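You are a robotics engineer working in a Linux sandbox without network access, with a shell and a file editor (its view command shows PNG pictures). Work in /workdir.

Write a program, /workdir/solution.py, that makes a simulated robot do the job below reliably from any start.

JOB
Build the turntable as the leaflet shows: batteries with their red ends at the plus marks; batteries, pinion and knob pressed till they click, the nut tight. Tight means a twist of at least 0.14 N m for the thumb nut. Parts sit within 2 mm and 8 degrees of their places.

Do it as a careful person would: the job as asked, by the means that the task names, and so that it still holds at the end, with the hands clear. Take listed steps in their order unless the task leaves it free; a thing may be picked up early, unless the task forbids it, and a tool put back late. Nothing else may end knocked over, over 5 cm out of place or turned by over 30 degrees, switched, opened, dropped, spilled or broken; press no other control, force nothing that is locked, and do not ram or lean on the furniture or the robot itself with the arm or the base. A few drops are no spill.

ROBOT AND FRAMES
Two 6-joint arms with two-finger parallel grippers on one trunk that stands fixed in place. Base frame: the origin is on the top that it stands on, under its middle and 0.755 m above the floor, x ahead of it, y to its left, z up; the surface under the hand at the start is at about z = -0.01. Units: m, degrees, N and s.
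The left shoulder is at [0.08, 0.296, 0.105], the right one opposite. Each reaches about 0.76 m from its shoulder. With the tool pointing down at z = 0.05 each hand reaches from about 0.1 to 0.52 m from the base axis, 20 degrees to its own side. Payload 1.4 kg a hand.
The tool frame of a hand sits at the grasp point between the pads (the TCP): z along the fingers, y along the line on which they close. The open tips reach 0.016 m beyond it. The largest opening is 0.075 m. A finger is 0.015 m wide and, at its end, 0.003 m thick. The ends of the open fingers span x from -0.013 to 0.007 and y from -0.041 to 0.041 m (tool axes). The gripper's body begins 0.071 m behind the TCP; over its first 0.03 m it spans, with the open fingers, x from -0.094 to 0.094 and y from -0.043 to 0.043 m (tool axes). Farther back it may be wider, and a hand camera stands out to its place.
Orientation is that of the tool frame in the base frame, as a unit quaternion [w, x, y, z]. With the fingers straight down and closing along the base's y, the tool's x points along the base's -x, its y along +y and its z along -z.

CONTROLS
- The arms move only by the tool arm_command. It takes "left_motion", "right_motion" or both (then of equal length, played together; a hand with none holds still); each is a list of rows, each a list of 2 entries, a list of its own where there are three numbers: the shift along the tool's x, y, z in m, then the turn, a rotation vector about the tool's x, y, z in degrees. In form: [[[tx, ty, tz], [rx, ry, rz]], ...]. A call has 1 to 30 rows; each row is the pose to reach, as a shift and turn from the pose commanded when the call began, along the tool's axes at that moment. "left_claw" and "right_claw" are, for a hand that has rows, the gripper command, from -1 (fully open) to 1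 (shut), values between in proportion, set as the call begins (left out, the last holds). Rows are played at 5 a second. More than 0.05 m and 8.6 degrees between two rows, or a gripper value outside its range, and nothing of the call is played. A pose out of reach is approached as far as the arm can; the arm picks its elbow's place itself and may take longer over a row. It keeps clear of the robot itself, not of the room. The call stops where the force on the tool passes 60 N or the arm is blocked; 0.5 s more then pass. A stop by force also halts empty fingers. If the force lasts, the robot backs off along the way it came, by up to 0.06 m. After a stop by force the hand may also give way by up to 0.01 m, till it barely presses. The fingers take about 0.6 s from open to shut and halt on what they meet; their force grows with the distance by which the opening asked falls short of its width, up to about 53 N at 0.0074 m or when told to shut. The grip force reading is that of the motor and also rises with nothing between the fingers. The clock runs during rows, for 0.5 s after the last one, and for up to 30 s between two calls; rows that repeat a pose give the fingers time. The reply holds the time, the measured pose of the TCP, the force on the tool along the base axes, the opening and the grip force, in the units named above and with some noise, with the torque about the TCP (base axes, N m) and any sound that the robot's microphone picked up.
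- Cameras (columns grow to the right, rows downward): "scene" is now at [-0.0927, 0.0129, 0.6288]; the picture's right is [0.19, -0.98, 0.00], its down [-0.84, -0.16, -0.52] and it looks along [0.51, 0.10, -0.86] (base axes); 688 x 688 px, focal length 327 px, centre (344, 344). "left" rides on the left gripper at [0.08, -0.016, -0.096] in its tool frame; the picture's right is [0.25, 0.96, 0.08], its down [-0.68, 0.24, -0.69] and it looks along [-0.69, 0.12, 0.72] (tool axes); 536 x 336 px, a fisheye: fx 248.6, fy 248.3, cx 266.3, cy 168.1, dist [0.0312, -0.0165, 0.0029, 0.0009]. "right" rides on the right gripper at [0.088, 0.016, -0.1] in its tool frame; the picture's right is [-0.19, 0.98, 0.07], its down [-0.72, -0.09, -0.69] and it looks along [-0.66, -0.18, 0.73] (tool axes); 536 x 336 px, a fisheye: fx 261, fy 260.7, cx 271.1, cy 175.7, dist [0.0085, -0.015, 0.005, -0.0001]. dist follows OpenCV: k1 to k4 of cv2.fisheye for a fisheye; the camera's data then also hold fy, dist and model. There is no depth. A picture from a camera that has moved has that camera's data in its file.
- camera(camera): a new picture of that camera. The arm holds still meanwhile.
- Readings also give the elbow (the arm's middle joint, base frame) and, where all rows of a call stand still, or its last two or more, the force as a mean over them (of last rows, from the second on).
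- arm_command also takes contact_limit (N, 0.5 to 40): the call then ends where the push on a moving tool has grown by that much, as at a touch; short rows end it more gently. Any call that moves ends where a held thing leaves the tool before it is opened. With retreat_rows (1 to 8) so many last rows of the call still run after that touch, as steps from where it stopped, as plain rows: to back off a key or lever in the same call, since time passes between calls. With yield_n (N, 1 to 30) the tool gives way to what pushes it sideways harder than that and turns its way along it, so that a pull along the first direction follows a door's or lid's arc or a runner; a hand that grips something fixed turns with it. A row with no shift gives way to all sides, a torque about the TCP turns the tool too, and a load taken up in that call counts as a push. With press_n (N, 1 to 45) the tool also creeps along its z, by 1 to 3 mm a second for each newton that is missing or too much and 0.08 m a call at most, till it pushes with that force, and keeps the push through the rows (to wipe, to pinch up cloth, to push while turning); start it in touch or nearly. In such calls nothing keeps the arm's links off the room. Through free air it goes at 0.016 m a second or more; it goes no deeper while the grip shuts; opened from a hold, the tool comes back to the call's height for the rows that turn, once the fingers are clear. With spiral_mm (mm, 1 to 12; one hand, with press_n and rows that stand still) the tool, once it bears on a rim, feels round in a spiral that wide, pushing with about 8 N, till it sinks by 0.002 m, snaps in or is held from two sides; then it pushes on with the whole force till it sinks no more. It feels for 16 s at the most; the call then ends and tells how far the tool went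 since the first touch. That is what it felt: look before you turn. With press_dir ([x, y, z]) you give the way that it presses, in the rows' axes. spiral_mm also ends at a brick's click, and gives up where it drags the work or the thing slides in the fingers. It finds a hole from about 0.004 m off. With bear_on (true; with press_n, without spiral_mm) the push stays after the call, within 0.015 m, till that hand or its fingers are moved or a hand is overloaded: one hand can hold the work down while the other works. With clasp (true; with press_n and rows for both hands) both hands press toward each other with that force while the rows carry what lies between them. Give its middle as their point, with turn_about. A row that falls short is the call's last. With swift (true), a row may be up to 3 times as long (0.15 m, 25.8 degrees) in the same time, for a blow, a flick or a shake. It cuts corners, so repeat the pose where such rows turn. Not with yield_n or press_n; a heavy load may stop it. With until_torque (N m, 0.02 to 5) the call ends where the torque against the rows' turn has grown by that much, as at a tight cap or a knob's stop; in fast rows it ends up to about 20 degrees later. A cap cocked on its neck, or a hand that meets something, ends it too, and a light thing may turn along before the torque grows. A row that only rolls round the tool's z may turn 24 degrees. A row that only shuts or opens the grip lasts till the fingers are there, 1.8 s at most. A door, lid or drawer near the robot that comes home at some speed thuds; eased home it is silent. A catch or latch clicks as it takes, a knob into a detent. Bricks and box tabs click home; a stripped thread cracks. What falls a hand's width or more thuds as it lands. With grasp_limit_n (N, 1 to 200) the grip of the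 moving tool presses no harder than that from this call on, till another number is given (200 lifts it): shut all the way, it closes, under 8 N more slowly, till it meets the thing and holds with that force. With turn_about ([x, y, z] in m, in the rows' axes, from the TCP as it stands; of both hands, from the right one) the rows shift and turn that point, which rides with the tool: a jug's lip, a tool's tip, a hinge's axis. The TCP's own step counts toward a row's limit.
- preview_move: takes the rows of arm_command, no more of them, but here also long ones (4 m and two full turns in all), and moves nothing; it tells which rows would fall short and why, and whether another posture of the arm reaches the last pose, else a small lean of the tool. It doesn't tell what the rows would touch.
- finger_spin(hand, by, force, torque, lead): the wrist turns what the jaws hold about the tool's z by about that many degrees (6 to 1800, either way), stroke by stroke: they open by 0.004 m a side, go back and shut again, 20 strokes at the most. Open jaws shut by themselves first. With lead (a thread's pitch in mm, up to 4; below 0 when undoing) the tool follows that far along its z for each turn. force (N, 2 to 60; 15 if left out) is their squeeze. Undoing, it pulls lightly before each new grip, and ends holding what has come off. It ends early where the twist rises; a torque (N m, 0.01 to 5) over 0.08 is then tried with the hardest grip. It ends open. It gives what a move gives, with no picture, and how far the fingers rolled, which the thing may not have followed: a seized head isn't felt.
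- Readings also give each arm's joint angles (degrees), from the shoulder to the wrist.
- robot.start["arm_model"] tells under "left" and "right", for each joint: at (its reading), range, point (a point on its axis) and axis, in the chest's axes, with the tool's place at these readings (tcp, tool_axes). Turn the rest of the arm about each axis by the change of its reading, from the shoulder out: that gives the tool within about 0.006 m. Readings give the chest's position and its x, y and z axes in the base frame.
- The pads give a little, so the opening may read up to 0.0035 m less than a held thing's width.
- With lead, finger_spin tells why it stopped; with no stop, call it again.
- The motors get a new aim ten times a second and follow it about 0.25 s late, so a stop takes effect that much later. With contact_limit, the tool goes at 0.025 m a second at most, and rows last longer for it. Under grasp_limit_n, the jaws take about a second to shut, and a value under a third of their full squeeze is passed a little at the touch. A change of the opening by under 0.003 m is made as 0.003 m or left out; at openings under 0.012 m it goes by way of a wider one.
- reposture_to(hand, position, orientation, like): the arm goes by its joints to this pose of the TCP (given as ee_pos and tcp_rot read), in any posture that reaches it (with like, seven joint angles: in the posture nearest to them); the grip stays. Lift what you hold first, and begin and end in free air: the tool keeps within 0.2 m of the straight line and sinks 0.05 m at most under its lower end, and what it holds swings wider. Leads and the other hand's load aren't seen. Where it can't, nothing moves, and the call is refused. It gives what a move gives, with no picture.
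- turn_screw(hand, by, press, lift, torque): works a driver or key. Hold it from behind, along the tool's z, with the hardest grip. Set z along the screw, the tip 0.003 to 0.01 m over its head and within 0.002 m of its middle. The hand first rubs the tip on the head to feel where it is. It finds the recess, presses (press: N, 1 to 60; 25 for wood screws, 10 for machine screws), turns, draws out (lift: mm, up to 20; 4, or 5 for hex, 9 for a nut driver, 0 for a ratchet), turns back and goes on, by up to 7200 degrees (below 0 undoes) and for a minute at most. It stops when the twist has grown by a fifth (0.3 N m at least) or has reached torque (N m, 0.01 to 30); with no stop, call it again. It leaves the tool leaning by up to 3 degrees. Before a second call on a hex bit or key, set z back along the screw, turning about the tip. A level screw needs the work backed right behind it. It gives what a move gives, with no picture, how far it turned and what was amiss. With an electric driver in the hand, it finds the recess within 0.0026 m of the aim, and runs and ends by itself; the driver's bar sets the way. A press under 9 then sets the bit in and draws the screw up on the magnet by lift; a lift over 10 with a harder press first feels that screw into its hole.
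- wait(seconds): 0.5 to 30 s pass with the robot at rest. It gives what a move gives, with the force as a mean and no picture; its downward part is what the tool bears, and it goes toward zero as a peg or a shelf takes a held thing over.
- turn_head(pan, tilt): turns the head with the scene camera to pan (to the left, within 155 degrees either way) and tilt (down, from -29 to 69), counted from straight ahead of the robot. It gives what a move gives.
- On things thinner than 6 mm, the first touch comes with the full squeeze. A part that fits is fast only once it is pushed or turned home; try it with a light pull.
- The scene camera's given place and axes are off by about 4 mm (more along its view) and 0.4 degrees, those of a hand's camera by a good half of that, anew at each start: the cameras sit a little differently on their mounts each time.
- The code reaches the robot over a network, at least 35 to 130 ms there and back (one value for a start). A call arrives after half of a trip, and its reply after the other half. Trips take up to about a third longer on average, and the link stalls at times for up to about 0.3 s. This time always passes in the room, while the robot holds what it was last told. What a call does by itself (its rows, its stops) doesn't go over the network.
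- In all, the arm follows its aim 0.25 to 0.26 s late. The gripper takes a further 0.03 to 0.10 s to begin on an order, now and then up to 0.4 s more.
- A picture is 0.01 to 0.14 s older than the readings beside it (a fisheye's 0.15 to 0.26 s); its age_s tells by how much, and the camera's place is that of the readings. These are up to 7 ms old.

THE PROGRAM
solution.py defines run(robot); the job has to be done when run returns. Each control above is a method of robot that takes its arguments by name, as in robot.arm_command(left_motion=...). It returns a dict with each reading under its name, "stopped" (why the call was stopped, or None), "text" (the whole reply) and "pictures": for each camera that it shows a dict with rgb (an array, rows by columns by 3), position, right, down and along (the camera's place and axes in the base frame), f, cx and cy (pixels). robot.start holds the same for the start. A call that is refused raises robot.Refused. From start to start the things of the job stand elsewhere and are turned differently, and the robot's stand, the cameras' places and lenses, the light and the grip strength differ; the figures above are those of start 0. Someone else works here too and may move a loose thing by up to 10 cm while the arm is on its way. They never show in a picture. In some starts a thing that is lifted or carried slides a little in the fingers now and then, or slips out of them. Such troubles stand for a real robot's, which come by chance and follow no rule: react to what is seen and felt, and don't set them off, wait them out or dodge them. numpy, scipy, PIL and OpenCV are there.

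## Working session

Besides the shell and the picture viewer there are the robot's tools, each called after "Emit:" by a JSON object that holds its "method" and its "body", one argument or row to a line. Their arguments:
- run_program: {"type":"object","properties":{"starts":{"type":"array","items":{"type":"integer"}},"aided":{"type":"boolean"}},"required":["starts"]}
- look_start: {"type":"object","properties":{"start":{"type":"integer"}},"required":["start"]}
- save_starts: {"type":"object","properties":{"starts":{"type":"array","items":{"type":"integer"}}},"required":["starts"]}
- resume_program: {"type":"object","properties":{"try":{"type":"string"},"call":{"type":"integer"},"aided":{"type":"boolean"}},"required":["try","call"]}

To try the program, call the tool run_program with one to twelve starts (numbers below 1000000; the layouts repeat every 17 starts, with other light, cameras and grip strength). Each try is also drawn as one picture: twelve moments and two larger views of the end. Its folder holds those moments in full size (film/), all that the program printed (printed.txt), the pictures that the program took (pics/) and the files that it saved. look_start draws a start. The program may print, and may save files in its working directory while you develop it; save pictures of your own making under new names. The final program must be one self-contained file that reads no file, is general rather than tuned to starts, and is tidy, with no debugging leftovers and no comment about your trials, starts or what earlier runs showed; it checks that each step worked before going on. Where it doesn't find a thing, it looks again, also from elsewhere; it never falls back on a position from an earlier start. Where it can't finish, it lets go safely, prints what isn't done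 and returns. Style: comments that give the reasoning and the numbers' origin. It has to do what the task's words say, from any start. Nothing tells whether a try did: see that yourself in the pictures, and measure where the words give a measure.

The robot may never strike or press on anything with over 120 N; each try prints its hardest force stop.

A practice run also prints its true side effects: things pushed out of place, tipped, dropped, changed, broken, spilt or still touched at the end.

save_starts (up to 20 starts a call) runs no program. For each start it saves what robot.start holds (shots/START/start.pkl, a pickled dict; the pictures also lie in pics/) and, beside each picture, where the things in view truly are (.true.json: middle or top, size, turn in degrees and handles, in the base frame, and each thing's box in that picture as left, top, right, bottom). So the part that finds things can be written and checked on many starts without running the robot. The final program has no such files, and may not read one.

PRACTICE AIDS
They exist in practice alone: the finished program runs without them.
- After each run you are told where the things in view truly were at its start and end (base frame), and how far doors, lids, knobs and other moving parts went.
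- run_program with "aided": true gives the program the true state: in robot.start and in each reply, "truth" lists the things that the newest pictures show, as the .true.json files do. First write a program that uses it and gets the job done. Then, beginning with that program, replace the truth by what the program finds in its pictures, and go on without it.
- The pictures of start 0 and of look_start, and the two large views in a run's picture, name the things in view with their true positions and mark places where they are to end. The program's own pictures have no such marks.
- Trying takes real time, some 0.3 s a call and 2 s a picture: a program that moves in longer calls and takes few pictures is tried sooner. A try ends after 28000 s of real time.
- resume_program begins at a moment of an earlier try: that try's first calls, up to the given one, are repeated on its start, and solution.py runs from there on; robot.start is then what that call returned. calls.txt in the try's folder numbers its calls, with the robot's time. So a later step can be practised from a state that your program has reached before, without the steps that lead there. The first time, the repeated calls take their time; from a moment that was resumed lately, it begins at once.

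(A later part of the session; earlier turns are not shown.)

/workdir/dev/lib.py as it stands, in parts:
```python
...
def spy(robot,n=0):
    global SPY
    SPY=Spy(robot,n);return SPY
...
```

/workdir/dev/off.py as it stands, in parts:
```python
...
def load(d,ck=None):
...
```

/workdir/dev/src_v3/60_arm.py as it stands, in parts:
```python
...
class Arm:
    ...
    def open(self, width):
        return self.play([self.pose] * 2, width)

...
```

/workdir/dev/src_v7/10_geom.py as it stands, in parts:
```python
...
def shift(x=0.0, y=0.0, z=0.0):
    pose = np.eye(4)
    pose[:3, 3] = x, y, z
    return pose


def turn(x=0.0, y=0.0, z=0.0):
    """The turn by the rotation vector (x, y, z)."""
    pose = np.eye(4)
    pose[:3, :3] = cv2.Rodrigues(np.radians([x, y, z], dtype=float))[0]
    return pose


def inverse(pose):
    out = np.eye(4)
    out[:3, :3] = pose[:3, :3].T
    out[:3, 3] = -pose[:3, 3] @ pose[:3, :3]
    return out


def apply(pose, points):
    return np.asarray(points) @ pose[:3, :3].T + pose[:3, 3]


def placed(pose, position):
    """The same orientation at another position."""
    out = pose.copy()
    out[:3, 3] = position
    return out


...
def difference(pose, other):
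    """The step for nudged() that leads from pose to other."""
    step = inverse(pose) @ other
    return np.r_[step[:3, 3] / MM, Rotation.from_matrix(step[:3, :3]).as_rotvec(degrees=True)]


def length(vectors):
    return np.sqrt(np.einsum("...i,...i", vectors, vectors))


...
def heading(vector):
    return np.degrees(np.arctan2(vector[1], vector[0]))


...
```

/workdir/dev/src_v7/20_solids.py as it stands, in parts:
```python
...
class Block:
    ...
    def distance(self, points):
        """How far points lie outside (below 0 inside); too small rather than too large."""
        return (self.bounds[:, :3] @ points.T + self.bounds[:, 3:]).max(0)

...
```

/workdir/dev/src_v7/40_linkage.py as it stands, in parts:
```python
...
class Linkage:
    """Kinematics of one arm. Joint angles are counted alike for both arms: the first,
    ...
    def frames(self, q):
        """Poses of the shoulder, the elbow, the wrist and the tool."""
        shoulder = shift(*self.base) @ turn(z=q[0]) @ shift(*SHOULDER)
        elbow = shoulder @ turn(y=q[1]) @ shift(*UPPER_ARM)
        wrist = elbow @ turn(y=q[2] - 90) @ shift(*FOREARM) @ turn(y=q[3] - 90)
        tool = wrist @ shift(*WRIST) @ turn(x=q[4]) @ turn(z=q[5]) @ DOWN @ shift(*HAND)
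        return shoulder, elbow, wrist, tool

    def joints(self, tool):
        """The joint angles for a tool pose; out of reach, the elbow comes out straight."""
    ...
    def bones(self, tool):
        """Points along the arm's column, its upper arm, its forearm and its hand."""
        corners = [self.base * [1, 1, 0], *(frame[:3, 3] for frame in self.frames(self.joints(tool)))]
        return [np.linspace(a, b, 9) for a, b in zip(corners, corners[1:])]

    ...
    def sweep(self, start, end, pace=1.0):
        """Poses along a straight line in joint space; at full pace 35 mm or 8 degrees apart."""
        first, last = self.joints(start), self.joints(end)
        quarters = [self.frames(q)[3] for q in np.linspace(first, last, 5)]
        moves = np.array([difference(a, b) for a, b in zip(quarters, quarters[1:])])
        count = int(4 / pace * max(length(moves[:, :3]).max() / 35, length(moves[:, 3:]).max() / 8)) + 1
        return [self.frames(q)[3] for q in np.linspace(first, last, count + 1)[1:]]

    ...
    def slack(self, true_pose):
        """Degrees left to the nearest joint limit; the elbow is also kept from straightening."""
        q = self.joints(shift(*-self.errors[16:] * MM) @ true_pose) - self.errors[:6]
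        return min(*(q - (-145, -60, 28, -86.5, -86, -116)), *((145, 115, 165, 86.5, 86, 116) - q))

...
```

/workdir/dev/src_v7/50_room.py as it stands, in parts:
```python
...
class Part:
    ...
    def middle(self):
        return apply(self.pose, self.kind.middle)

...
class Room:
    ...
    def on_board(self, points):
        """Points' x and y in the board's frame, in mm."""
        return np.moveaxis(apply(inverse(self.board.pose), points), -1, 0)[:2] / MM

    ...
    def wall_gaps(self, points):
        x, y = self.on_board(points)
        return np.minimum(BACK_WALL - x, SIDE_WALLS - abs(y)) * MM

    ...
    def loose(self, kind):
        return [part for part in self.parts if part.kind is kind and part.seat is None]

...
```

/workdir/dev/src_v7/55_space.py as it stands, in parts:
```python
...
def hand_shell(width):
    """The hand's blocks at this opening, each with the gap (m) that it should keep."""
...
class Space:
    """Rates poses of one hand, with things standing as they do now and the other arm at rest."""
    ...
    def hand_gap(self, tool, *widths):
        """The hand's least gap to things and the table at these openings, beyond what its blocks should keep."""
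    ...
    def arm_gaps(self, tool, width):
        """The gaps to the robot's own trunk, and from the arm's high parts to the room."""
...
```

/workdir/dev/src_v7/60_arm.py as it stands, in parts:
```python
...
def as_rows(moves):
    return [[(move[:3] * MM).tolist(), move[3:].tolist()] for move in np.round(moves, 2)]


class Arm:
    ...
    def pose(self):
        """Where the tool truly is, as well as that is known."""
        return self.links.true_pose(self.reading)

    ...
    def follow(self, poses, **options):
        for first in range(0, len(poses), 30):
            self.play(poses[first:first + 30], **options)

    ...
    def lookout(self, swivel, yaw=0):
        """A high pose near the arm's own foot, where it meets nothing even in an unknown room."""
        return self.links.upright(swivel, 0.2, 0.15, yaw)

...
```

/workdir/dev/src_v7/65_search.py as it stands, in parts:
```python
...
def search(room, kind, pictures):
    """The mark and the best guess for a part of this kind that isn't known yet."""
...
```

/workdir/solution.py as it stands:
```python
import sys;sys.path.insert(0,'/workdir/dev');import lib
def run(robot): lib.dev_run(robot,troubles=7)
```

```bash
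cd /workdir && dev/lg 042_start29 1008 1600 200 | grep -v preview | head -60; echo; dev/lg 042_start38 1005 1600 200 | grep -v preview | grep -v "^ #[0-9]* t[0-9.]* [lr] [0-9]* .* w [0-9.]* [0-9.]* $" | head -50
```

```text
 #1008 t1457.4 r 3 [-11.3 5.6 15.8] -> [130.1 -360.3 46.6] F [0.2, -0.6, -0.2] w 41.6 0.0 right hand out of reach, approached as far as the arm can: row 1 (row 1: the arm would meet the robot's body; 
TROUBLE a pose was out of reach
 #1009 t1458.9 r 4 [20.7 -17.4 -34.6] -> [141.6 -369.3 82.9] F [-0.2, 0.8, -1.3] w 41.6 0.1 
CHECKPOINT thumb nut 1009 t 1458.9 cpu 318 03:10:36
plan thumb nut [120.81 -357.04 3.78] inf []
plan thumb nut [120.81 -357.04 3.78] inf []
plan thumb nut [120.81 -357.04 3.78] 29.2 [[121.0, -357.0, -3.0], (1, 24.0, 12.0), [140.0, -70.0, -9.0], (0, 0.0, 10.0), [267.0, 190.0, 77.0]]
 #1123 t1479.7 r 3 [-0.1 -9.2 -0.1] {'claw': -0.12} -> [147. -377.4 84.5] F [0.7, 0.9, -0.3] w 41.6 0.1 
loose thumb nut [-1.69 -0.19 -0.78] [-0.01 -0.09 0. ] 0.97 33 mark 0.94
 #1125 t1481.0 r 2 [-4.9 13.7 22.2] -> [138. -369.1 63.6] F [1.6, 0.3, 1.0] w 41.6 0.1 
loose thumb nut [0.52 -0.07 0.7 ] [-0.02 -0.14 -0. ] 0.89 45 mark 0.81
 #1127 t1482.0 r 3 [-4.2 18.3 26.4] -> [133.3 -366.1 56.5] F [-0.1, -1.2, 0.3] w 41.6 0.0 right hand out of reach, approached as far as the arm can: row 1 (row 1: the arm would meet the robot's body; 
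TROUBLE a pose was out of reach
 #1128 t1483.5 r 4 [11.8 -16.9 -38.5] -> [146.1 -376.7 94.6] F [-0.9, 0.9, -0.1] w 41.6 0.1 
CHECKPOINT thumb nut 1128 t 1483.5 cpu 324 03:11:11
plan thumb nut [119.61 -357.31 3.7 ] inf []
plan thumb nut [119.61 -357.31 3.7 ] inf []
plan thumb nut [119.61 -357.31 3.7 ] 30.3 [[120.0, -357.0, -3.0], (1, 24.0, 12.0), [140.0, -70.0, -9.0], (0, 0.0, 10.0), [267.0, 190.0, 77.0]]
 #1238 t1503.8 r 2 [-4.5 -0.7 10.8] {'claw': -0.12} -> [147.5 -377.9 84.8] F [-0.7, -0.1, 0.2] w 41.6 0.1 
loose thumb nut [-0.54 0.24 -2.83] [-0.04 0.41 0. ] 1.0 41 mark 0.97
 #1240 t1505.3 r 2 [-5.8 15. 24.3] -> [134.4 -369.2 60.3] F [1.5, -1.3, 1.3] w 41.6 0.1 
loose thumb nut [0.75 0.35 0.94] [-0.09 0.6 0. ] 0.86 43 mark 0.78
 #1242 t1506.3 r 3 [-8.2 16.1 23.4] -> [132.1 -367.5 55.6] F [0.4, -0.9, 0.9] w 41.6 0.0 right hand out of reach, approached as far as the arm can: row 1 (row 1: the arm would meet the robot's body; s
TROUBLE a pose was out of reach
 #1243 t1507.8 r 4 [13.2 -17.2 -38. ] -> [144.4 -376.7 93. ] F [-0.7, 0.9, -0.4] w 41.6 0.0 
CHECKPOINT thumb nut 1243 t 1507.8 cpu 329 03:11:44
plan thumb nut [119.95 -356.7 1.82] inf []
plan thumb nut [119.95 -356.7 1.82] inf []
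plan thumb nut [119.95 -356.7 1.82] 29.3 [[120.0, -357.0, -5.0], (1, 24.0, 12.0), [140.0, -70.0, -9.0], (0, 0.0, 10.0), [267.0, 190.0, 77.0]]
 #1353 t1529.5 r 11 [-9.2 17.4 -14.4] {'claw': -0.12} -> [151.8 -353.9 101.7] F [0.5, 1.0, 0.2] w 41.6 0.0 
loose thumb nut [-1.25 -0.97 2.72] [-0. 0.03 -0. ] 0.91 34 mark 0.78
 #1355 t1531.1 r 3 [2.8 -3.9 43.7] -> [131.3 -368.1 65.5] F [1.2, 1.3, 1.0] w 41.6 0.0 
loose thumb nut [1.23 0.34 0.4 ] [0.09 -0.43 0. ] 0.98 41 mark 0.88
 #1357 t1532.1 r 3 [-10.4 13.7 23.9] -> [130.7 -368.1 62.1] F [0.6, 0.9, 0.2] w 41.6 0.0 right hand out of reach, approached as far as the arm can: row 1 (row 1: the arm would meet the robot's body; s
TROUBLE a pose was out of reach
 #1358 t1533.6 r 4 [13.8 -17.1 -37.9] -> [143.3 -378.8 100.7] F [-0.9, 0.5, -2.4] w 41.6 0.0 
CHECKPOINT thumb nut 1358 t 1533.6 cpu 334 03:12:19
plan thumb nut [119.87 -357.34 4.93] inf []
plan thumb nut [119.87 -357.34 4.93] inf []
plan thumb nut [119.87 -357.34 4.93] 31.4 [[120.0, -357.0, -2.0], (1, 24.0, 12.0), [140.0, -70.0, -9.0], (0, 0.0, 10.0), [267.0, 190.0, 77.0]]
 #1464 t1553.2 r 2 [-10.2 -0.1 13.4] {'claw': -0.12} -> [147.3 -379.1 86.5] F [0.5, 0.6, 0.9] w 41.6 0.0 
loose thumb nut [-0.84 -0.11 -2.21] [0.03 -0.29 0. ] 1.0 35 mark 0.97
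 #1466 t1554.7 r 2 [-5.4 15. 24.6] -> [135.1 -369.2 62.3] F [1.7, -1.1, 0.8] w 41.6 0.0 
loose thumb nut [0.77 0.16 0.23] [-0.05 -0.19 0. ] 0.91 46 mark 0.82
 #1468 t1555.7 r 3 [-6.2 16.1 25.2] -> [130.6 -366.1 52.8] F [1.9, -1.2, 0.9] w 41.6 0.1 right hand out of reach, approached as far as the arm can: row 1 (row 1: the arm would meet the robot's body; s
TROUBLE a pose was out of reach
 #1469 t1557.2 r 4 [11.7 -16.7 -38.8] -> [142.3 -374.5 91.4] F [-1.1, 0.7, -0.9] w 41.6 0.0 
CHECKPOINT thumb nut 1469 t 1557.2 cpu 340 03:12:54
plan thumb nut [119.74 -357.29 2.96] inf []
plan thumb nut [119.74 -357.29 2.96] inf []
plan thumb nut [119.74 -357.29 2.96] 30.6 [[120.0, -357.0, -4.0], (1, 24.0, 12.0), [140.0, -70.0, -9.0], (0, 0.0, 10.0), [267.0, 190.0, 77.0]]
 #1573 t1576.5 r 2 [-5.8 -4.4 7.5] {'claw': -0.12} -> [147.1 -378. 83.7] F [-0.1, -1.1, 1.0] w 41.6 0.1 
loose thumb nut [-0.81 0.27 0.16] [-0.1 -0.01 -0. ] 1.0 41 mark 0.98
 #1575 t1577.8 r 2 [-4.2 14.7 21.5] -> [136. -369.3 63.7] F [1.3, -0.7, 0.3] w 41.6 0.0 
loose thumb nut [0.71 -0.3 0.83] [-0.08 -0.08 -0.01] 0.91 44 mark 0.85
 #1577 t1578.9 r 3 [-6.5 17.3 25.1] -> [132.2 -366.3 56.8] F [0.9, -0.5, -0.1] w 41.6 0.3 right hand out of reach, approached as far as the arm can: row 1 (row 1: the arm would meet the robot's body; 
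TROUBLE a pose was out of reach
Traceback (most recent call last):
 File "/workdir/src/95_run.py", line 65, in fill
 if self.carry(seat):

housing [-0.27 -0.28 0. 0. -0.07 -0.14] 0.6 438
SEAT speed knob [0.34 -0.27 0.31] [0.16 -0.41 0. ] 1.0 49
TRUTH speed knob [0.215, 0.104, 0.052] 70.0 0 belief-true [0.1 -1.3 -1.3] foot in housing [-84.01 -89.94 43. ]
CHECKPOINT thumb nut 1007 t 1307.1 cpu 274 03:05:29
plan thumb nut [161.18 -356.76 2.01] inf []
plan thumb nut [161.18 -356.76 2.01] inf []
plan thumb nut [161.18 -356.76 2.01] inf []
TROUBLE the thumb nut is out of both hands' reach
way 0.5 8
FIND thumb nut 0 0.81 [161.28 -357.3 2.35] [-0.42 0.01 0.91]
CHECKPOINT thumb nut 1112 t 1354.0 cpu 286 03:06:24
plan thumb nut [161.28 -357.3 2.35] inf []
plan thumb nut [161.28 -357.3 2.35] inf []
plan thumb nut [161.28 -357.3 2.35] inf []
TROUBLE the thumb nut is out of both hands' reach
way 0.5 8
FIND thumb nut 0 0.72 [161. -357.55 1.93] [-0.41 0.02 0.91]
CHECKPOINT thumb nut 1217 t 1403.9 cpu 298 03:07:21
plan thumb nut [161. -357.55 1.93] inf []
plan thumb nut [161. -357.55 1.93] inf []
plan thumb nut [161. -357.55 1.93] inf []
TROUBLE the thumb nut is out of both hands' reach
way 0.5 7
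FIND thumb nut 0 0.63 [161.25 -357.19 2.38] [-0.41 -0.01 0.91]
CHECKPOINT thumb nut 1316 t 1452.6 cpu 310 03:08:14
plan thumb nut [161.25 -357.19 2.38] inf []
plan thumb nut [161.25 -357.19 2.38] inf []
plan thumb nut [161.25 -357.19 2.38] 33.1 [[164.0, -357.0, -4.0], (1, 24.0, 12.0), [220.0, -70.0, -9.0], (0, 0.0, 10.0), [300.0, 191.0, 76.0]]
 #1443 t1480.3 r 10 [92.7 -57.9 74.8] {'claw': -0.12} -> [168.4 -352.5 82.7] F [1.3, -0.1, 1.2] w 42.0 0.1 right hand out of reach, approached as far as the arm can: row 9 (row 9: the arm would meet t
loose thumb nut [-0.11 -0.66 0.39] [0.06 0.01 0.01] 0.92 39 mark 0.85
 #1445 t1481.4 r 2 [7.6 5.8 24. ] -> [160.2 -356.1 64. ] F [1.3, -0.1, 1.6] w 42.0 0.1 right hand out of reach, approached as far as the arm can: row 1 (row 1: the arm would meet the robot's body; sho
loose thumb nut [-0.24 0.28 0.04] [0.3 -0.2 0.06] 1.0 49 mark 0.91
 #1447 t1482.3 r 3 [-1. 8.6 29.3] -> [159.9 -356.2 62.8] F [-0.5, 0.2, 0.9] w 42.0 0.0 right hand out of reach, approached as far as the arm can: row 1 (row 1: the arm would meet the robot's body; sho
TROUBLE a pose was out of reach
CHECKPOINT thumb nut 1448 t 1483.8 cpu 316 03:08:54
plan thumb nut [160.88 -357.6 2.8 ] inf []
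plan thumb nut [160.88 -357.6 2.8 ] inf []
plan thumb nut [160.88 -357.6 2.8 ] 32.3 [[164.0, -358.0, -4.0], (1, 24.0, 12.0), [220.0, -70.0, -9.0], (0, 0.0, 10.0), [300.0, 191.0, 76.0]]
loose thumb nut [-0.17 -0.24 0.42] [0.2 0.06 0.04] 0.92 38 mark 0.85
 #1578 t1504.1 r 2 [-1.5 6.9 23.9] -> [160.7 -358.3 64.2] F [1.0, 1.4, 1.4] w 42.0 0.0 right hand out of reach, approached as far as the arm can: row 1 (row 1: the arm would meet the robot's body; sho
loose thumb nut [0.89 -0.33 0.08] [0.42 -0.22 0.09] 0.94 49 mark 0.84
 #1580 t1505.0 r 3 [-0.8 10.5 28.2] -> [161.5 -358.6 64.1] F [-0.3, 0.2, 0.0] w 42.0 0.1 right hand out of reach, approached as far as the arm can: row 1 (row 1: the arm would meet the robot's body; s
TROUBLE a pose was out of reach
CHECKPOINT thumb nut 1581 t 1506.5 cpu 322 03:09:27
plan thumb nut [161.58 -358.25 3.29] inf []
```

```bash
cd /workdir && ls runs/042_start29 | grep -v "^o\|^ck" ; ls runs/042_start29/film; ls runs/042_start29 | grep "^o10" | head; cat dev/tp.py
```

```text
calls.txt
film
film.png
log.txt
pics
printed.txt
shots.pk
solution.py
00_0s.png
01_46s.png
02_85s.png
03_167s.png
04_245s.png
05_376s.png
06_522s.png
07_717s.png
08_930s.png
09_1162s.png
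10_1358s.png
11_1579s.png
o1002_loose_thumb_nut.jpg
o1004_loose_thumb_nut.jpg
import sys;sys.path.insert(0,'/workdir/dev')
from off import *
for d in sys.argv[1:]:
    st=pickle.load(open(f'/tmp/room{d}.pkl','rb'));room=st['room'];arms=st['arms'];t0=time.time();o=[]
    for a in arms: a.reading=a.links.reading(a.rest);a.reaches=lambda t:True
    for seat in leaflet_steps([-1]*3):
        s=seat.kind.name[:4].upper()
        for i in range(4):
            t1=time.time()
            try: g=next_leg(room,arms,seat)
            except Trouble as e: s+=' FAIL';part=room.loose(seat.kind)[0];s+=str((part.middle*1e3).round());break
            part=g.part;t=g.tool;w=opening_for(part.kind,part.pose,t);c=Space(g.arm,part).cost(t,w)
            s+=f' {g.arm.side[0]}{angle_between(t[:3,2],-part.pose[:3,2]):.0f}'+(f'(c{c:.0f} t{angle_between(t[:3,2],-UP):.0f} w{w:.0f})' if c>2 or t[2,2]>-.99 else '')+(f'[{time.time()-t1:.0f}s]' if time.time()-t1>4 else '')
            if g.stop is None: break
            part.pose=g.stop
        part.seat=seat.pose;room.place(room.housing,room.housing.pose)
        if s[4:]!=' l0': o.append(s)
    print(d,round(time.time()-t0),'; '.join(o))
```

```bash
cd /workdir && grep -n "#94[0-9] \|#95[0-4] " runs/042_start29/log.txt | cut -c60-330 | head -15; cat > dev/scan.py <<'E'
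import sys;sys.path.insert(0,'/workdir/dev')
from off import *
def cands(ck):
    job=pickle.load(open('/workdir/runs/'+ck,'rb'));room=job.room;arm=[a for a in job.arms if a.side=='right'][0];part=room.loose(NUT)[0]
    sp=Space(arm,part);out=[]
    base=shift(*part.middle[:2],part.middle[2]-.007)
    for yaw,lean,roll in itertools.product(range(-180,180,10),range(-60,61,10),range(-30,31,10)):
        t=base@shift(z=.012)@turn(z=yaw)@turn(x=roll)@DOWN@turn(y=lean)@shift(z=-PINCH)
        s=arm.links.slack(t)
        if s<-3: continue
        g=sp.hand_gap(t,40);a=sp.arm_gaps(t,40)
        if g>-.006 and a[0]>-.04: out.append((yaw,lean,roll,s,g*1e3,a[0]*1e3,a[1]*1e3,t))
    return job,arm,part,out
if __name__=='__main__':
  for ck in ('042_start29/ck1243.pkl','042_start38/ck1217.pkl'):
    job,arm,part,out=cands(ck);print(part.middle,len(out),arm.links.errors)
    for e in sorted(out,key=lambda e:-e[5])[:25]: print(np.array(e[:7]),arm.links.joints(e[7]))
E
python dev/scan.py
```

```text
row 1: the arm would meet the robot's body; short by 0.095 m and 5.0 degrees; no clear posture reaches the last pose from here; it does with the tool turned by [17.0, 25.0, -1.0] degrees about the base axes)
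row 1: the arm would meet the robot's body; short by 0.094 m and 7.0 degrees; no clear posture reaches the last pose from here; it does with the tool turned by [15.0, 26.0, -1.0] degrees about the base axes)
row 1: the arm would meet the robot's body; short by 0.08 m and 6.0 degrees; no clear posture reaches the last pose from here; it does with the tool turned by [16.0, 24.0, -6.0] degrees about the base axes)
row 1: the arm would meet the robot's body; short by 0.078 m and 8.0 degrees; no clear posture reaches the last pose from here; it does with the tool turned by [7.0, 13.0, -3.0] degrees about the base axes)
row 1: the arm would meet the robot's body; short by 0.077 m and 9.0 degrees; no clear posture reaches the last pose from here; it does with the tool turned by [5.0, 14.0, -3.0] degrees about the base axes)
row 1: the arm would meet the robot's body; short by 0.06 m and 7.0 degrees; no clear posture reaches the last pose from here; it does with the tool turned by [-3.0, 30.0, -1.0] degrees about the base axes)
row 1: the arm would meet the robot's body; short by 0.061 m and 8.0 degrees; no clear posture reaches the last pose from here; it does with the tool turned by [15.0, 24.0, -10.0] degrees about the base axes)
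row 1: the arm would meet the robot's body; short by 0.061 m and 9.0 degrees; no clear posture reaches the last pose from here; it does with the tool turned by [13.0, 4.0, -7.0] degrees about the base axes)
row 1: the arm would meet the robot's body; short by 0.059 m and 10.0 degrees; no clear posture reaches the last pose from here; it does with the tool turned by [12.0, 5.0, -7.0] degrees about the base axes)
row 1: the arm would meet the robot's body; short by 0.057 m and 10.0 degrees; no clear posture reaches the last pose from here; it does with the tool turned by [3.0, 14.0, -5.0] degrees about the base axes)
row 1: the arm would meet the robot's body; short by 0.039 m and 7.0 degrees; no clear posture reaches the last pose from here; it does with the tool turned by [6.0, 12.0, -7.0] degrees about the base axes)
row 1: the arm would meet the robot's body; short by 0.041 m and 8.0 degrees; no clear posture reaches the last pose from here; it does with the tool turned by [5.0, 12.0, -7.0] degrees about the base axes)
row 1: the arm would meet the robot's body; short by 0.042 m and 9.0 degrees; no clear posture reaches the last pose from here; it does with the tool turned by [4.0, 13.0, -7.0] degrees about the base axes)
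row 1: the arm would meet the robot's body; short by 0.04 m and 10.0 degrees; no clear posture reaches the last pose from here; it does with the tool turned by [10.0, 7.0, -9.0] degrees about the base axes)
row 1: the arm would meet the robot's body; short by 0.04 m and 10.0 degrees; no clear posture reaches the last pose from here; it does with the tool turned by [10.0, 6.0, -9.0] degrees about the base axes)
[ 0.12 -0.36  0.  ] 760 [-0.65 -0.87  0.17 -0.96  2.14  0.23  0.11  0.1   0.73  0.36 -0.   -0.   -1.48 -0.07 -0.32 -0.   -0.75 -2.68  0.35]
[ 60.   -30.    30.     6.5    1.66  14.05 -84.54] [-52.51   1.39 139.44  77.43  17.23 110.31]
[-150.    -30.    -30.      3.62    6.03   13.16  -31.93] [ -36.06    1.65  139.25   77.7   -16.34 -111.48]
[ 30.    20.    30.    15.84   2.31  12.97 -38.48] [-20.96   7.52 138.15  69.82   1.73  56.93]
[-110.     20.    -30.     15.82    0.4    12.79 -126.11] [-61.65   8.16 137.37  69.87  -3.25 -54.79]
[ 60.   -20.    30.    10.74   1.49  12.72 -70.66] [-42.65  -2.62 140.86  75.    13.35 101.24]
[-140.    -30.    -30.      7.27    5.19   12.66  -12.66] [ -30.54    0.72  139.95   76.8   -19.1  -107.78]
[-130.     20.    -30.     16.14   -0.52   12.54 -138.56] [-74.05   5.85 140.1   69.56   1.16 -60.99]
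[ 40.    20.    30.    15.99   2.31  12.35 -36.57] [-14.76   6.31 139.57  69.64  -0.47  60.01]
[-150.    -20.    -30.     10.27    6.69   12.32  -63.32] [ -45.85   -2.55  140.84   75.23  -12.52 -102.53]
[ 50.    20.    30.    16.24   2.31  12.23 -30.84] [ -8.46   4.76 141.32  69.37  -2.62  63.03]
[-120.     20.    -30.     15.93   -0.18   12.   -134.7 ] [-67.82   7.17 138.57  69.78  -1.03 -57.92]
[-140.     20.    -30.     16.43   -0.43   11.75 -137.44] [-80.39   4.2  141.93  69.27   3.29 -63.97]
[-10.    20.    30.    16.74   2.31  11.65 -84.86] [-45.34   9.02 136.03  69.03  10.68  44.04]
[-130.     10.    -30.     15.81    1.18   11.58 -119.92] [-65.48   0.59 140.93  69.81  -3.15 -68.09]
[ 40.    10.    30.    15.92   3.33  11.36 -47.38] [-23.19   0.92 140.58  69.76   3.85  66.95]
[ 20.    20.    30.    15.82   2.31  11.33 -36.52] [-27.11   8.4  137.07  69.87   3.97  53.78]
[ 50.    10.    30.    15.77   2.22  11.32 -45.36] [-17.35  -0.24 141.78  69.89   1.69  70.51]
[ 50.   -30.    30.     9.31   2.12  10.95 -96.69] [-58.04   0.34 140.24  76.48  19.96 106.58]
[-140.     10.    -30.     15.7     1.8    10.86 -124.54] [-71.34  -0.69 142.23  69.92  -1.   -71.63]
[-130.      0.    -30.     14.99    3.01   10.81  -95.86] [-55.96  -2.95 141.43  70.55  -7.9  -76.09]
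[-160.    -30.    -30.      0.06    6.03   10.8   -51.67] [ -41.57    2.21  138.88   78.44  -13.51 -115.09]
[-80.    20.   -30.    16.4    2.31  10.78 -77.77] [-43.4    9.1  135.98  69.2   -9.98 -45.1 ]
[-130.    -30.    -30.      9.65    3.93   10.76   -5.83] [ -24.99   -0.59  140.97   75.76  -21.77 -103.97]
[ 50.     0.    30.    14.84   2.96  10.64 -56.46] [-27.12  -3.38 141.89  70.86   6.4   78.8 ]
[ 70.   -30.    30.     2.88   1.21  10.61 -74.06] [-47.     2.07 138.96  78.22  14.42 113.95]
[ 0.16 -0.36  0.  ] 1004 [-0.01 -1.14 -0.06 -0.75 -0.18  1.34  0.1   0.06  0.58  0.13  0.45 -0.02 -2.12  0.1  -0.33 -0.01 -2.29  1.59 -3.15]
[-110.     20.    -30.     13.75    2.28   40.2  -120.71] [-52.55  12.55 131.86  71.07   2.03 -62.21]
[ 50.    20.    30.    13.73   2.28  40.04 -29.27] [ -7.14  12.65 131.74  71.1   -1.85  61.96]
[-140.    -30.    -30.      2.58    6.     39.11  -10.94] [ -25.21    8.68  131.4    78.7   -15.8  -112.17]
[ 80.   -30.    30.     5.45   6.    39.08 -68.52] [-34.44   8.63 131.44  78.64  16.02 111.89]
[ 70.   -30.    30.     7.44   6.    38.87 -71.18] [-39.09   7.71 132.23  77.42  19.32 107.47]
[-130.    -30.    -30.      7.05    6.     38.7    -4.42] [ -20.56    7.78  132.17   77.51  -19.11 -107.76]
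[ 50.    10.    30.    14.28   7.3   38.38 -43.08] [-14.36   7.93 132.83  70.56   3.24  67.95]
[ 70.   -20.    30.    10.01   8.47  38.38 -66.91] [-30.7    4.47 133.52  74.85  14.41  99.55]
[-110.     10.    -30.     14.28    7.3    38.27  -94.13] [-45.31   7.87 132.91  70.56  -3.07 -68.24]
[-130.    -20.    -30.      9.97    8.47   38.2   -21.5 ] [-28.94   4.49 133.5   74.92 -14.21 -99.87]
[ 70.   -10.    30.    12.08  10.44  38.16 -58.18] [-21.94   2.89 134.6   72.79   9.02  91.7 ]
[-130.    -10.    -30.     12.06   10.44   37.97  -57.24] [-37.69   2.87 134.63  72.82  -8.84 -92.02]
[ 60.    20.    30.    14.39   2.28  36.47 -20.6 ] [ -1.87  10.96 133.85  70.46  -4.6   65.82]
[-120.     20.    -30.     14.42    2.28   36.44 -128.29] [-57.82  10.84 134.01  70.41   4.77 -66.07]
[-100.     20.    -30.     13.3     2.28   36.37 -108.81] [-47.3   13.87 130.14  71.52  -0.73 -58.34]
[-120.    -10.    -30.     12.78   10.44   36.27  -40.85] [-33.29   3.02 134.32  72.11 -11.63 -87.1 ]
[ 60.     0.    30.    13.87  11.84  36.18 -51.55] [-17.7    4.03 134.4   70.99   6.11  79.31]
[-120.      0.    -30.     13.85   11.84   36.18  -76.18] [-41.95   3.99 134.46  71.01  -5.94 -79.62]
[ 60.   -10.    30.    12.81  10.44  36.06 -61.51] [-26.35   3.01 134.32  72.06  11.81  86.77]
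[ 40.    20.    30.    13.28   2.28  36.02 -34.25] [-12.39  13.94 130.04  71.54   0.91  58.09]
[ 60.    10.    30.    14.37   7.3   35.88 -37.78] [ -9.47   6.75 134.25  70.48   0.58  72.32]
[-120.     10.    -30.     14.38    7.3    35.86 -105.72] [-50.19   6.65 134.35  70.47  -0.4  -72.61]
[-120.    -20.    -30.     11.12    8.47   35.82   -8.62] [-24.5    3.85 133.95  73.79 -17.18 -94.98]
[-120.    -30.    -30.      8.91    6.     35.51    4.74] [ -15.92    6.46  133.36   76.02  -22.31 -103.16]
[-110.      0.    -30.     14.3    11.84   35.5   -60.93] [-37.36   4.52 133.77  70.57  -8.58 -74.85]
```

View /workdir/runs/042_start29/film/11_1579s.png

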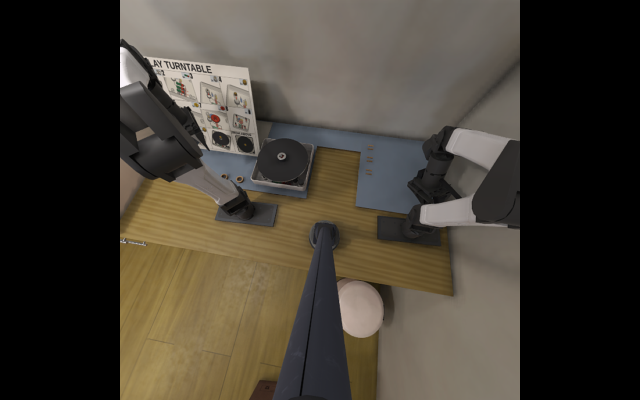

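```bash
cd /workdir && cat > dev/scan.py <<'E'
import sys;sys.path.insert(0,'/workdir/dev')
from off import *
def cands(ck,rolls=(-20,-10,0,10,20),offs=(-20,0,20)):
    job=pickle.load(open('/workdir/runs/'+ck,'rb'));room=job.room;arm=[a for a in job.arms if a.side=='right'][0];part=room.loose(NUT)[0]
    sp=Space(arm,part);out=[]
    base=shift(*part.middle[:2],part.middle[2]-.007)
    for yaw,lean,roll,off in itertools.product(range(-180,180,10),range(-50,51,10),rolls,offs):
        t=base@shift(z=.012)@turn(z=yaw)@turn(x=roll)@DOWN@turn(y=lean)@shift(y=off*MM,z=-PINCH)
        s=arm.links.slack(t);w=36+2*abs(off)
        if s<0: continue
        a=sp.arm_gaps(t,w)
        if a[0]<-.03 or a[1]<-.0: continue
        g=sp.hand_gap(t,w)
        if g>-.003: out.append((yaw,lean,roll,off,s,g*1e3,a[0]*1e3,a[1]*1e3,t))
    return job,arm,part,out
if __name__=='__main__':
  for ck in ('042_start29/ck1243.pkl','042_start38/ck1217.pkl'):
    job,arm,part,out=cands(ck);print(part.middle*1e3,len(out),heading(job.room.board.pose[:3,0]),job.room.wall_gaps(arm.links.base),job.room.level,job.room.on_board(part.middle))
    for r,o in itertools.product((0,10,20),(0,20)):
      for e in sorted([e for e in out if abs(e[2])==r and abs(e[3])==o],key=lambda e:-e[6])[:3]: print(np.array(e[:8]),arm.links.joints(e[8]))
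E
python dev/scan.py; cat dev/lay.py | head -30
```

```text
[ 119.95 -356.7     1.82] 194 -2.2500000000000004 0.14343383021250986 0.00032293998294434154 [-172.51 -513.87]
[30.   30.    0.    0.   19.18  4.89 -8.23 31.01] [  2.25  -1.64 146.17  62.53 -13.46  24.5 ]
[40.   30.    0.    0.   16.81  3.26 -9.76 29.56] [  8.96  -4.39 148.59  62.12 -14.94  27.53]
[ 30.    20.     0.     0.    15.75   4.8  -10.68  17.21] [ -2.21 -14.22 149.51  61.83 -10.5   30.63]
[ 20.    30.     0.   -20.    23.07   6.58   3.9   15.71] [ -9.82   2.26 142.16  62.19 -14.4   26.4 ]
[ 20.    20.     0.   -20.    19.26   5.76  -0.75   5.92] [-14.03  -9.43 145.9   60.32 -11.03  32.4 ]
[ 30.    30.     0.   -20.    21.08   4.89  -1.36  14.09] [ -3.4    0.12 144.22  61.4  -15.98  29.73]
[20.   30.   10.    0.   20.46  6.92  1.7  10.28] [-10.56   4.35 141.28  65.1   -7.16  31.27]
[20.   20.   10.    0.   20.57  6.71  0.2   2.04] [-15.78  -6.33 144.56  63.71  -3.87  36.79]
[10.   30.   10.    0.   20.01  6.92 -0.42 13.82] [-16.86   5.91 139.6   65.57  -5.26  28.08]
[ 50.    30.    10.   -20.    19.8   -0.02   4.55   2.03] [  4.28   0.85 145.57  61.75 -14.65  44.71]
[ 60.    30.    10.   -20.    17.31  -0.02   1.68  10.87] [ 11.22  -1.88 148.13  61.18 -16.08  47.52]
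[-120.    -30.    -10.     20.      9.55    2.32   -2.05    1.67] [ -16.48  -20.7   149.09   68.76  -26.81 -104.95]
[-130.    -30.    -20.      0.      6.66    4.02    3.66    2.5 ] [ -22.24  -11.78  145.63   74.25  -22.7  -108.1 ]
[60.   30.   20.    0.   18.56 -0.31  2.63  8.96] [ 10.66   1.54 146.87  65.67 -10.74  51.45]
[-120.    -30.    -20.      0.     11.59    3.42    0.08   10.23] [ -17.4   -14.02  146.96   73.13  -25.04 -103.08]
[-110.    -30.    -20.     20.     17.07   -1.46    4.79   10.32] [-13.46 -11.02 146.16  68.21 -27.58 -96.94]
[-100.    -20.    -20.     20.     18.1     1.23   -2.06   10.59] [-19.91 -15.43 147.05  64.65 -23.09 -79.87]
[-80.   -10.   -20.    20.    17.49   2.01  -2.37   8.4 ] [-21.17 -17.02 147.63  61.48 -18.84 -59.08]
[ 161.   -357.55    1.93] 587 -0.25 0.14924985605450308 0.00046965322766244033 [-184.27 -510.86]
[60.   30.    0.    0.   19.31 11.37 18.76 34.52] [ 17.61  -2.53 146.33  59.29 -19.7   38.32]
[50.   30.    0.    0.   22.7  11.37 18.11 32.72] [ 12.22   1.11 142.98  60.44 -17.84  33.87]
[60.   20.    0.    0.   16.86 17.52 17.25 12.07] [ 11.44 -13.85 148.89  58.5  -14.86  46.79]
[ 30.    30.     0.   -20.    22.53  11.37  23.45  17.24] [ -2.99   8.53 134.92  62.39 -15.8   29.34]
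[ 60.    30.     0.   -20.    22.04  11.37  22.62  24.6 ] [ 13.07   0.02 143.63  57.87 -21.42  42.81]
[ 30.    20.     0.   -20.    26.04  17.52  22.53   4.22] [ -6.84  -1.91 139.22  58.93 -11.83  35.14]
[60.   30.   10.    0.   22.35  6.89 30.66 21.69] [ 12.48   2.99 142.15  62.6  -15.5   46.35]
[60.   20.   10.    0.   21.75 12.96 30.12  0.07] [  5.75  -6.09 144.04  61.79 -10.5   54.19]
[50.   30.   10.    0.   21.15  6.89 29.83 16.18] [  7.08   5.97 139.04  63.77 -13.32  42.17]
[ 60.    30.    10.   -20.    23.83  -0.05  36.82  11.91] [  8.74   6.32 139.32  61.12 -17.21  49.82]
[ 50.    30.    10.   -20.    22.34  -0.05  36.31   3.58] [  3.24   9.01 136.34  62.58 -15.14  45.66]
[ 70.    30.    10.   -20.    23.04  -0.05  34.36  22.68] [ 14.3    3.17 142.61  59.67 -19.17  54.02]
[50.   30.   20.    0.   17.18 -0.34 34.92  0.96] [  2.8   11.87 134.83  67.69  -9.53  49.65]
[60.   30.   20.    0.   18.4  -0.34 33.44  9.88] [  8.31   9.44 137.75  66.5  -12.05  53.44]
[-130.    -30.    -20.      0.      2.56   12.2    32.67    4.28] [ -17.75   -2.06  137.57   74.15  -20.53 -112.33]
[-110.    -30.    -20.     20.     15.43   -1.49   43.61   10.04] [-10.9   -1.18 137.74  67.97 -26.54 -99.56]
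[-100.    -20.    -20.     20.     21.13    1.2    37.3    10.08] [-15.96  -5.22 139.15  63.91 -21.93 -83.96]
[-100.    -30.    -20.     20.     19.33   -1.49   36.59   27.41] [ -6.55  -3.72 139.77  65.76 -28.77 -93.7 ]
import pickle,json,glob,numpy as np,sys,os
np.set_printoptions(precision=3,suppress=True)
for s in sys.argv[1:]:
    if not os.path.exists(f'shots/{s}/start.pkl'): continue
    d=pickle.load(open(f'shots/{s}/start.pkl','rb'))
    p=d['pictures']['scene']
    print('==',s,int(s)%17,p['position'],p['f'],d.get('head pan, tilt'),d['left_ee_pos'],d['right_ee_pos'])
    print('  '+'; '.join(f"{t['name'][:7]} {t['centre']} {t.get('yaw')} {t.get('tilt') or ''}" for t in json.load(open(f'shots/{s}/pics/000_scene.true.json'))['things']))
```

```bash
cd /workdir && cat > dev/selfc.py <<'E'
import sys;sys.path.insert(0,'/workdir/dev')
import lib,re
from lib import *
def run(robot):
    job=Job(lib.spy(robot));arm=job.arms[1];L=arm.links;L.errors=L.errors*0;job.room.board.pose=shift(2,0,-1)
    arm.follow(L.sweep(arm.pose,arm.lookout(0)));sp=Space(arm);rng=np.random.default_rng(0);out=[];t0=time.time()
    while len(out)<700 and time.time()-t0<500:
        d=rng.uniform(-70,70);z=rng.choice([.02,.03,.05,.08,.12]);R=turn(z=d+rng.uniform(-130,130))@turn(x=rng.uniform(-25,25))@DOWN@turn(y=rng.uniform(-45,45))
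        at=lambda r:placed(R,np.r_[L.base[:2]+r*turn(z=d)[:2,0],z])
        rs=np.arange(.24,.04,-.004);ok=[L.slack(at(r))>1 for r in rs];g=np.array([sp.arm_gaps(at(r),75)[0] for r in rs])
        i=np.argmax(g<0) if (g<0).any() else len(rs)-1
        a,b=max(0,i-14),min(len(rs),i+10)
        if not all(ok[a:i+1]): continue
        way=L.sweep(arm.pose,at(rs[a]));way=[way[k] for k in np.linspace(0,len(way)-1,6).astype(int)[:-1]]
        rows=way+[at(r) for r in rs[a:b]]
        txt=robot.preview_move(right_motion=as_rows([difference(arm.reading,p) for p in rows]))['text']
        out.append((rows,txt,arm.reading))
    pickle.dump(out,open('self.pkl','wb'));print(len(out))
E
printf "import sys;sys.path.insert(0,'/workdir/dev');from selfc import run\n" > solution.py
```

```text
(no output)
```

Emit:
{"method": "run_program", "body": {
  "starts": [29],
  "aided": true
}}

```text
start 29: the program ran to its end; ended at 148 s after 701 calls; force stops 0; side effects: none; picture: runs/043_start29/film.png
truly, at the start (base frame, m): motor middle [0.232, 0.018, 0.008], turned -53.0 degrees; blue gear middle [0.25, 0.589, 0.008], turned 155.0 degrees; yellow gear middle [0.21, 0.385, 0.008], turned -78.0 degrees; red gear middle [0.248, 0.45, 0.01], turned -14.0 degrees; ball post middle [0.115, 0.183, 0.0], turned -87.0 degrees; ball post middle [0.229, 0.511, 0.024], turned 20.0 degrees; ball post middle [0.173, 0.447, 0.024], turned 170.0 degrees; ball post middle [0.174, 0.542, 0.024], turned 88.0 degrees; platter middle [0.334, -0.337, 0.012], turned -12.0 degrees; pinion middle [0.153, -0.024, -0.002], turned 144.0 degrees; battery middle [0.438, -0.131, 0.008], turned 113.0 degrees; battery middle [0.297, -0.059, -0.001], turned 17.0 degrees; battery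 middle [0.4, -0.035, 0.008], turned 85.0 degrees; thumb nut middle [0.119, -0.354, 0.008], turned 0.0 degrees; speed knob middle [0.161, -0.237, 0.009], turned 60.0 degrees; turntable leaflet middle [0.406, 0.506, 0.133], turned -93.0 degrees
truly, at the end (base frame, m): motor middle [0.232, 0.018, 0.008], turned -53.0 degrees; blue gear middle [0.25, 0.589, 0.008], turned 155.0 degrees; yellow gear middle [0.21, 0.385, 0.008], turned -78.0 degrees; red gear middle [0.248, 0.45, 0.01], turned -14.0 degrees; ball post middle [0.115, 0.183, 0.0], turned -87.0 degrees; ball post middle [0.229, 0.511, 0.024], turned 20.0 degrees; ball post middle [0.173, 0.447, 0.024], turned 170.0 degrees; ball post middle [0.174, 0.542, 0.024], turned 88.0 degrees; platter middle [0.334, -0.337, 0.012], turned -12.0 degrees; pinion middle [0.153, -0.024, -0.002], turned 144.0 degrees; battery middle [0.438, -0.131, 0.008], turned 113.0 degrees; battery middle [0.297, -0.059, -0.001], turned 17.0 degrees; battery middle [0.4, -0.035, 0.008], turned 85.0 degrees; thumb nut middle [0.119, -0.354, 0.008], turned 0.0 degrees; speed knob middle [0.161, -0.237, 0.009], turned 60.0 degrees; turntable leaflet middle [0.406, 0.506, 0.133], turned -93.0 degrees
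700
```

```bash
cd /workdir && cat > dev/selfa.py <<'E'
import sys,re;sys.path.insert(0,'/workdir/dev')
from off import *
D=pickle.load(open('/workdir/runs/043_start29/self.pkl','rb'));L=Linkage('right');L.errors*=0
B=[];import collections;C=collections.Counter()
for rows,txt,rd in D:
    m=re.search(r'\(row (\d+): ([^;]*);',txt)
    C[m[2] if m else txt]+=1
    if m and 'body' in m[2] and int(m[1])>6: B.append((rows[int(m[1])-2],rows[int(m[1])-1]))
    elif m and 'body' in m[2]: C['early']+=1
def pair_gaps(tool,width=75):
    _,elbow,wrist,_=L.frames(L.joints(tool));blocks=[(WRIST_MOTOR,wrist),*((b,tool) for b,_ in hand_shell(width))];col,up,fore,_=L.bones(tool)
    return np.array([[b.distance(apply(inverse(p),bo)).min()-ARM_RADIUS for b,p in blocks] for bo in(col,up)])
if __name__=='__main__':
    print(C,len(B));names='motor f0 f1 f2 f3 f4 f5 rail cam wrist'.split();G=collections.defaultdict(list)
    for a,b in B:
        g=(pair_gaps(a)+pair_gaps(b))/2;i,j=np.unravel_index(g.argmin(),g.shape);G[('col','up')[i],names[j]].append(g.min()*1e3)
    for k,v in G.items(): print(k,len(v),np.percentile(v,[0,10,50,90,100]))
E
python dev/selfa.py
```

```text
Counter({"the arm would meet the robot's body": 581, 'every row is in reach': 114, 'early': 9, 'joint 6 at its end (1 is at the shoulder)': 3, 'joint 4 at its end (1 is at the shoulder)': 2}) 572
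('col', 'f2') 116 [-4.65  1.05 11.72 27.99 40.96]
('col', 'cam') 96 [-32.9  -20.24  -6.64   7.38  37.21]
('col', 'f1') 22 [-3.44 -0.33 10.17 26.68 43.44]
('up', 'cam') 155 [-30.58 -20.71  -8.67   4.57  22.33]
('col', 'f4') 20 [-0.74  0.07  8.04 36.05 46.89]
('col', 'f5') 97 [-9.79 -1.23 10.78 25.52 48.88]
('col', 'rail') 20 [-14.83 -11.16   0.77  25.61  41.72]
('up', 'f2') 8 [ 4.4   4.96 10.27 41.2  41.47]
('col', 'f3') 16 [-7.9  -3.89 -0.27 24.1  40.83]
('up', 'f5') 8 [ 3.14  3.21  6.46 14.32 20.79]
('col', 'f0') 13 [-8.42 -7.29  4.99 30.73 33.39]
('up', 'f1') 1 [-2.66 -2.66 -2.66 -2.66 -2.66]
```

```bash
cd /workdir && cat > dev/selfb.py <<'E'
import sys,re;sys.path.insert(0,'/workdir/dev')
from selfa import *
def surf(b,s=.004):
    h=ConvexHull(b.corners);o=[]
    for tri in b.corners[h.simplices]:
        n=int(max(length(tri-np.roll(tri,1,0)))/s)+1;o+=[(i*tri[0]+j*tri[1]+(n-i-j)*tri[2])/n for i in range(n+1) for j in range(n+1-i)]
    return np.unique((np.array(o)/.003).round(),axis=0)*.003
S=[surf(b) for b,_ in hand_shell(75)];S=dict(tip=np.r_[S[0],S[3]],mid=np.r_[S[1],S[4]],root=np.r_[S[2],S[5]],rail=S[6],cam=S[7])
def boxd(p,lo,hi): q=np.maximum(np.array(lo)*MM-p,p-np.array(hi)*MM);return length(np.maximum(q,0))+np.minimum(q.max(-1),0)
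def cyld(p,r,top): q=np.stack([length(p[:,:2]-L.base[:2])-r*MM,p[:,2]-top*MM],-1);return length(np.maximum(q,0))+np.minimum(q.max(-1),0)
body=dict(plate=lambda p:boxd(p,(17,-405,-10),(104,-190,0)),block=lambda p:boxd(p,(24,-398,0),(96,-198,20)),base=lambda p:cyld(p,35,60),col=lambda p:cyld(p,35,130))
if __name__=='__main__':
  for use in (('plate','block','base'),('plate','block','base','col')):
    G=collections.defaultdict(list)
    for a,b in B:
        t=(a+b)/2;g={(k,n):body[n](apply(t,s)).min() for k,s in S.items() for n in use};k=min(g,key=g.get);G[k].append(g[k]*1e3)
    for k,v in sorted(G.items()): print(k,len(v),np.percentile(v,[0,10,25,50,75,90,100]))
    print()
E
python dev/selfb.py
```

```text
('cam', 'base') 93 [-5.28  9.35 18.36 34.28 51.3  65.47 93.16]
('cam', 'block') 13 [-3.92 -0.73  2.88  8.53 18.35 22.39 51.37]
('mid', 'base') 52 [26.75 32.35 37.08 44.24 55.23 59.73 78.21]
('mid', 'block') 25 [ 7.03 10.81 15.24 22.07 29.68 32.51 35.3 ]
('rail', 'block') 1 [40.92 40.92 40.92 40.92 40.92 40.92 40.92]
('root', 'base') 36 [ 9.4  16.35 25.19 31.66 39.86 43.96 58.46]
('root', 'block') 21 [-4.26  2.35  6.54 17.38 25.56 32.24 40.43]
('root', 'plate') 2 [-1.8  -1.28 -0.49  0.81  2.11  2.89  3.41]
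('tip', 'base') 92 [ 5.18 24.03 31.41 38.41 53.76 58.85 73.02]
('tip', 'block') 182 [-9.08  4.35 10.07 19.52 30.16 40.84 79.79]
('tip', 'plate') 55 [ 0.28 11.6  17.32 29.54 39.15 55.9  63.57]

('cam', 'base') 5 [-5.28 -2.71  1.14 14.55 16.34 16.64 16.85]
('cam', 'block') 12 [-3.92 -0.79  2.11  7.7  13.62 19.61 23.05]
('cam', 'col') 173 [-17.86  -3.36   5.59  12.51  20.04  27.62  54.06]
('mid', 'block') 18 [ 7.03 10.81 15.29 19.15 25.75 31.83 32.58]
('mid', 'col') 46 [15.1  17.62 20.27 27.18 29.91 31.52 35.36]
('rail', 'block') 1 [40.92 40.92 40.92 40.92 40.92 40.92 40.92]
('rail', 'col') 2 [25.43 26.1  27.09 28.74 30.39 31.38 32.04]
('root', 'base') 3 [12.32 12.43 12.59 12.87 16.35 18.44 19.83]
('root', 'block') 20 [-4.26  2.03  6.51 14.4  21.67 29.94 40.43]
('root', 'col') 102 [18.72 23.36 25.28 30.04 32.77 34.16 39.25]
('root', 'plate') 2 [-1.8  -1.28 -0.49  0.81  2.11  2.89  3.41]
('tip', 'base') 11 [ 5.18  6.65 11.84 15.55 20.9  24.02 24.14]
('tip', 'block') 134 [-9.08  3.57  7.6  14.73 24.07 30.05 38.49]
('tip', 'col') 23 [19.76 23.87 25.18 27.62 31.3  41.07 48.99]
('tip', 'plate') 20 [ 0.28  7.   11.97 16.53 21.47 28.86 31.51]
```

```bash
cd /workdir && cat > dev/selfd.py <<'E'
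import sys,re;sys.path.insert(0,'/workdir/dev')
from selfa import *
T=np.array([(a+b)/2 for a,b in B]);rng=np.random.default_rng(0)
FREE=np.array([rows[-1] for rows,txt,_ in D if 'every' in txt])
def gaps(x,T):
    s=x[4:].reshape(-1,4);c=np.einsum('nij,kj->nki',T[:,:3,:3],s[:,:3])+T[:,None,:3,3]*1e3-np.r_[L.base[:2]*1e3+x[2:4],0]
    c[...,2]-=np.clip(c[...,2],x[0],x[1]);return length(c)-s[:,3]
def res(x): return np.r_[gaps(x,T).min(1),np.minimum(0,gaps(x,FREE).min(1))]
if __name__=='__main__':
  for K in (1,2,3,4,6):
    best=None
    for t in range(25):
        x=np.r_[20,rng.uniform(60,130),0,0,np.c_[rng.uniform(-90,110,K),rng.uniform(-40,40,K),rng.uniform(-130,0,K),np.full(K,80)].ravel()]
        r=least_squares(res,x,loss='soft_l1',f_scale=2,max_nfev=60)
        if best is None or r.cost<best.cost: best=r
    print(K,np.percentile(best.fun[:len(T)],[0,5,25,75,95,100]),best.x[:4]);print(np.c_[best.x[4:].reshape(-1,4),np.bincount(gaps(best.x,T).argmin(1),minlength=K)])
E
python dev/selfd.py
```

```text
1 [-43.05 -23.58  -7.36  10.84  33.25  57.38] [ 20.    66.55 -54.2    2.25]
[[ -6.18   1.61 -71.28 187.73 572.  ]]
2 [-40.46 -16.82  -6.08   7.14  17.7   28.77] [ 17.03  74.11 -33.35   0.27]
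[[-22.9    0.39 -50.41 164.85 435.  ]
 [ 94.2   14.58 -90.64 108.22 137.  ]]
3 [-35.07 -15.21  -5.43   6.64  19.37  35.95] [ 18.51  80.62 -25.57   0.09]
[[ 72.69  14.53 -18.57  71.38  47.  ]
 [-25.24   0.25 -54.38 157.61 397.  ]
 [ 94.27  15.48 -93.78 100.25 128.  ]]
4 [-41.37 -17.43  -5.8    6.63  16.92  32.43] [ 19.77  73.73 -34.54   0.45]
[[ 96.17  15.37 -90.96 107.77 134.  ]
 [-13.65   5.28 -44.13 157.05 229.  ]
 [  4.12 -69.02 -45.07  97.38 108.  ]
 [-46.7   -0.77 -71.28 166.01 101.  ]]
6 [-20.59 -11.12  -4.06   5.66  23.96  39.84] [83.89 87.29 -9.48  1.52]
[[  -3.14   41.09  -42.58   98.68  135.  ]
 [  57.2  -118.08   40.34   41.53   25.  ]
 [  58.79    3.77  -27.24   76.23   72.  ]
 [ -73.44    0.42  -75.3   144.53   77.  ]
 [  90.04   14.96  -97.26   89.6   130.  ]
 [  -6.98  -45.58  -56.34   97.48  133.  ]]
```

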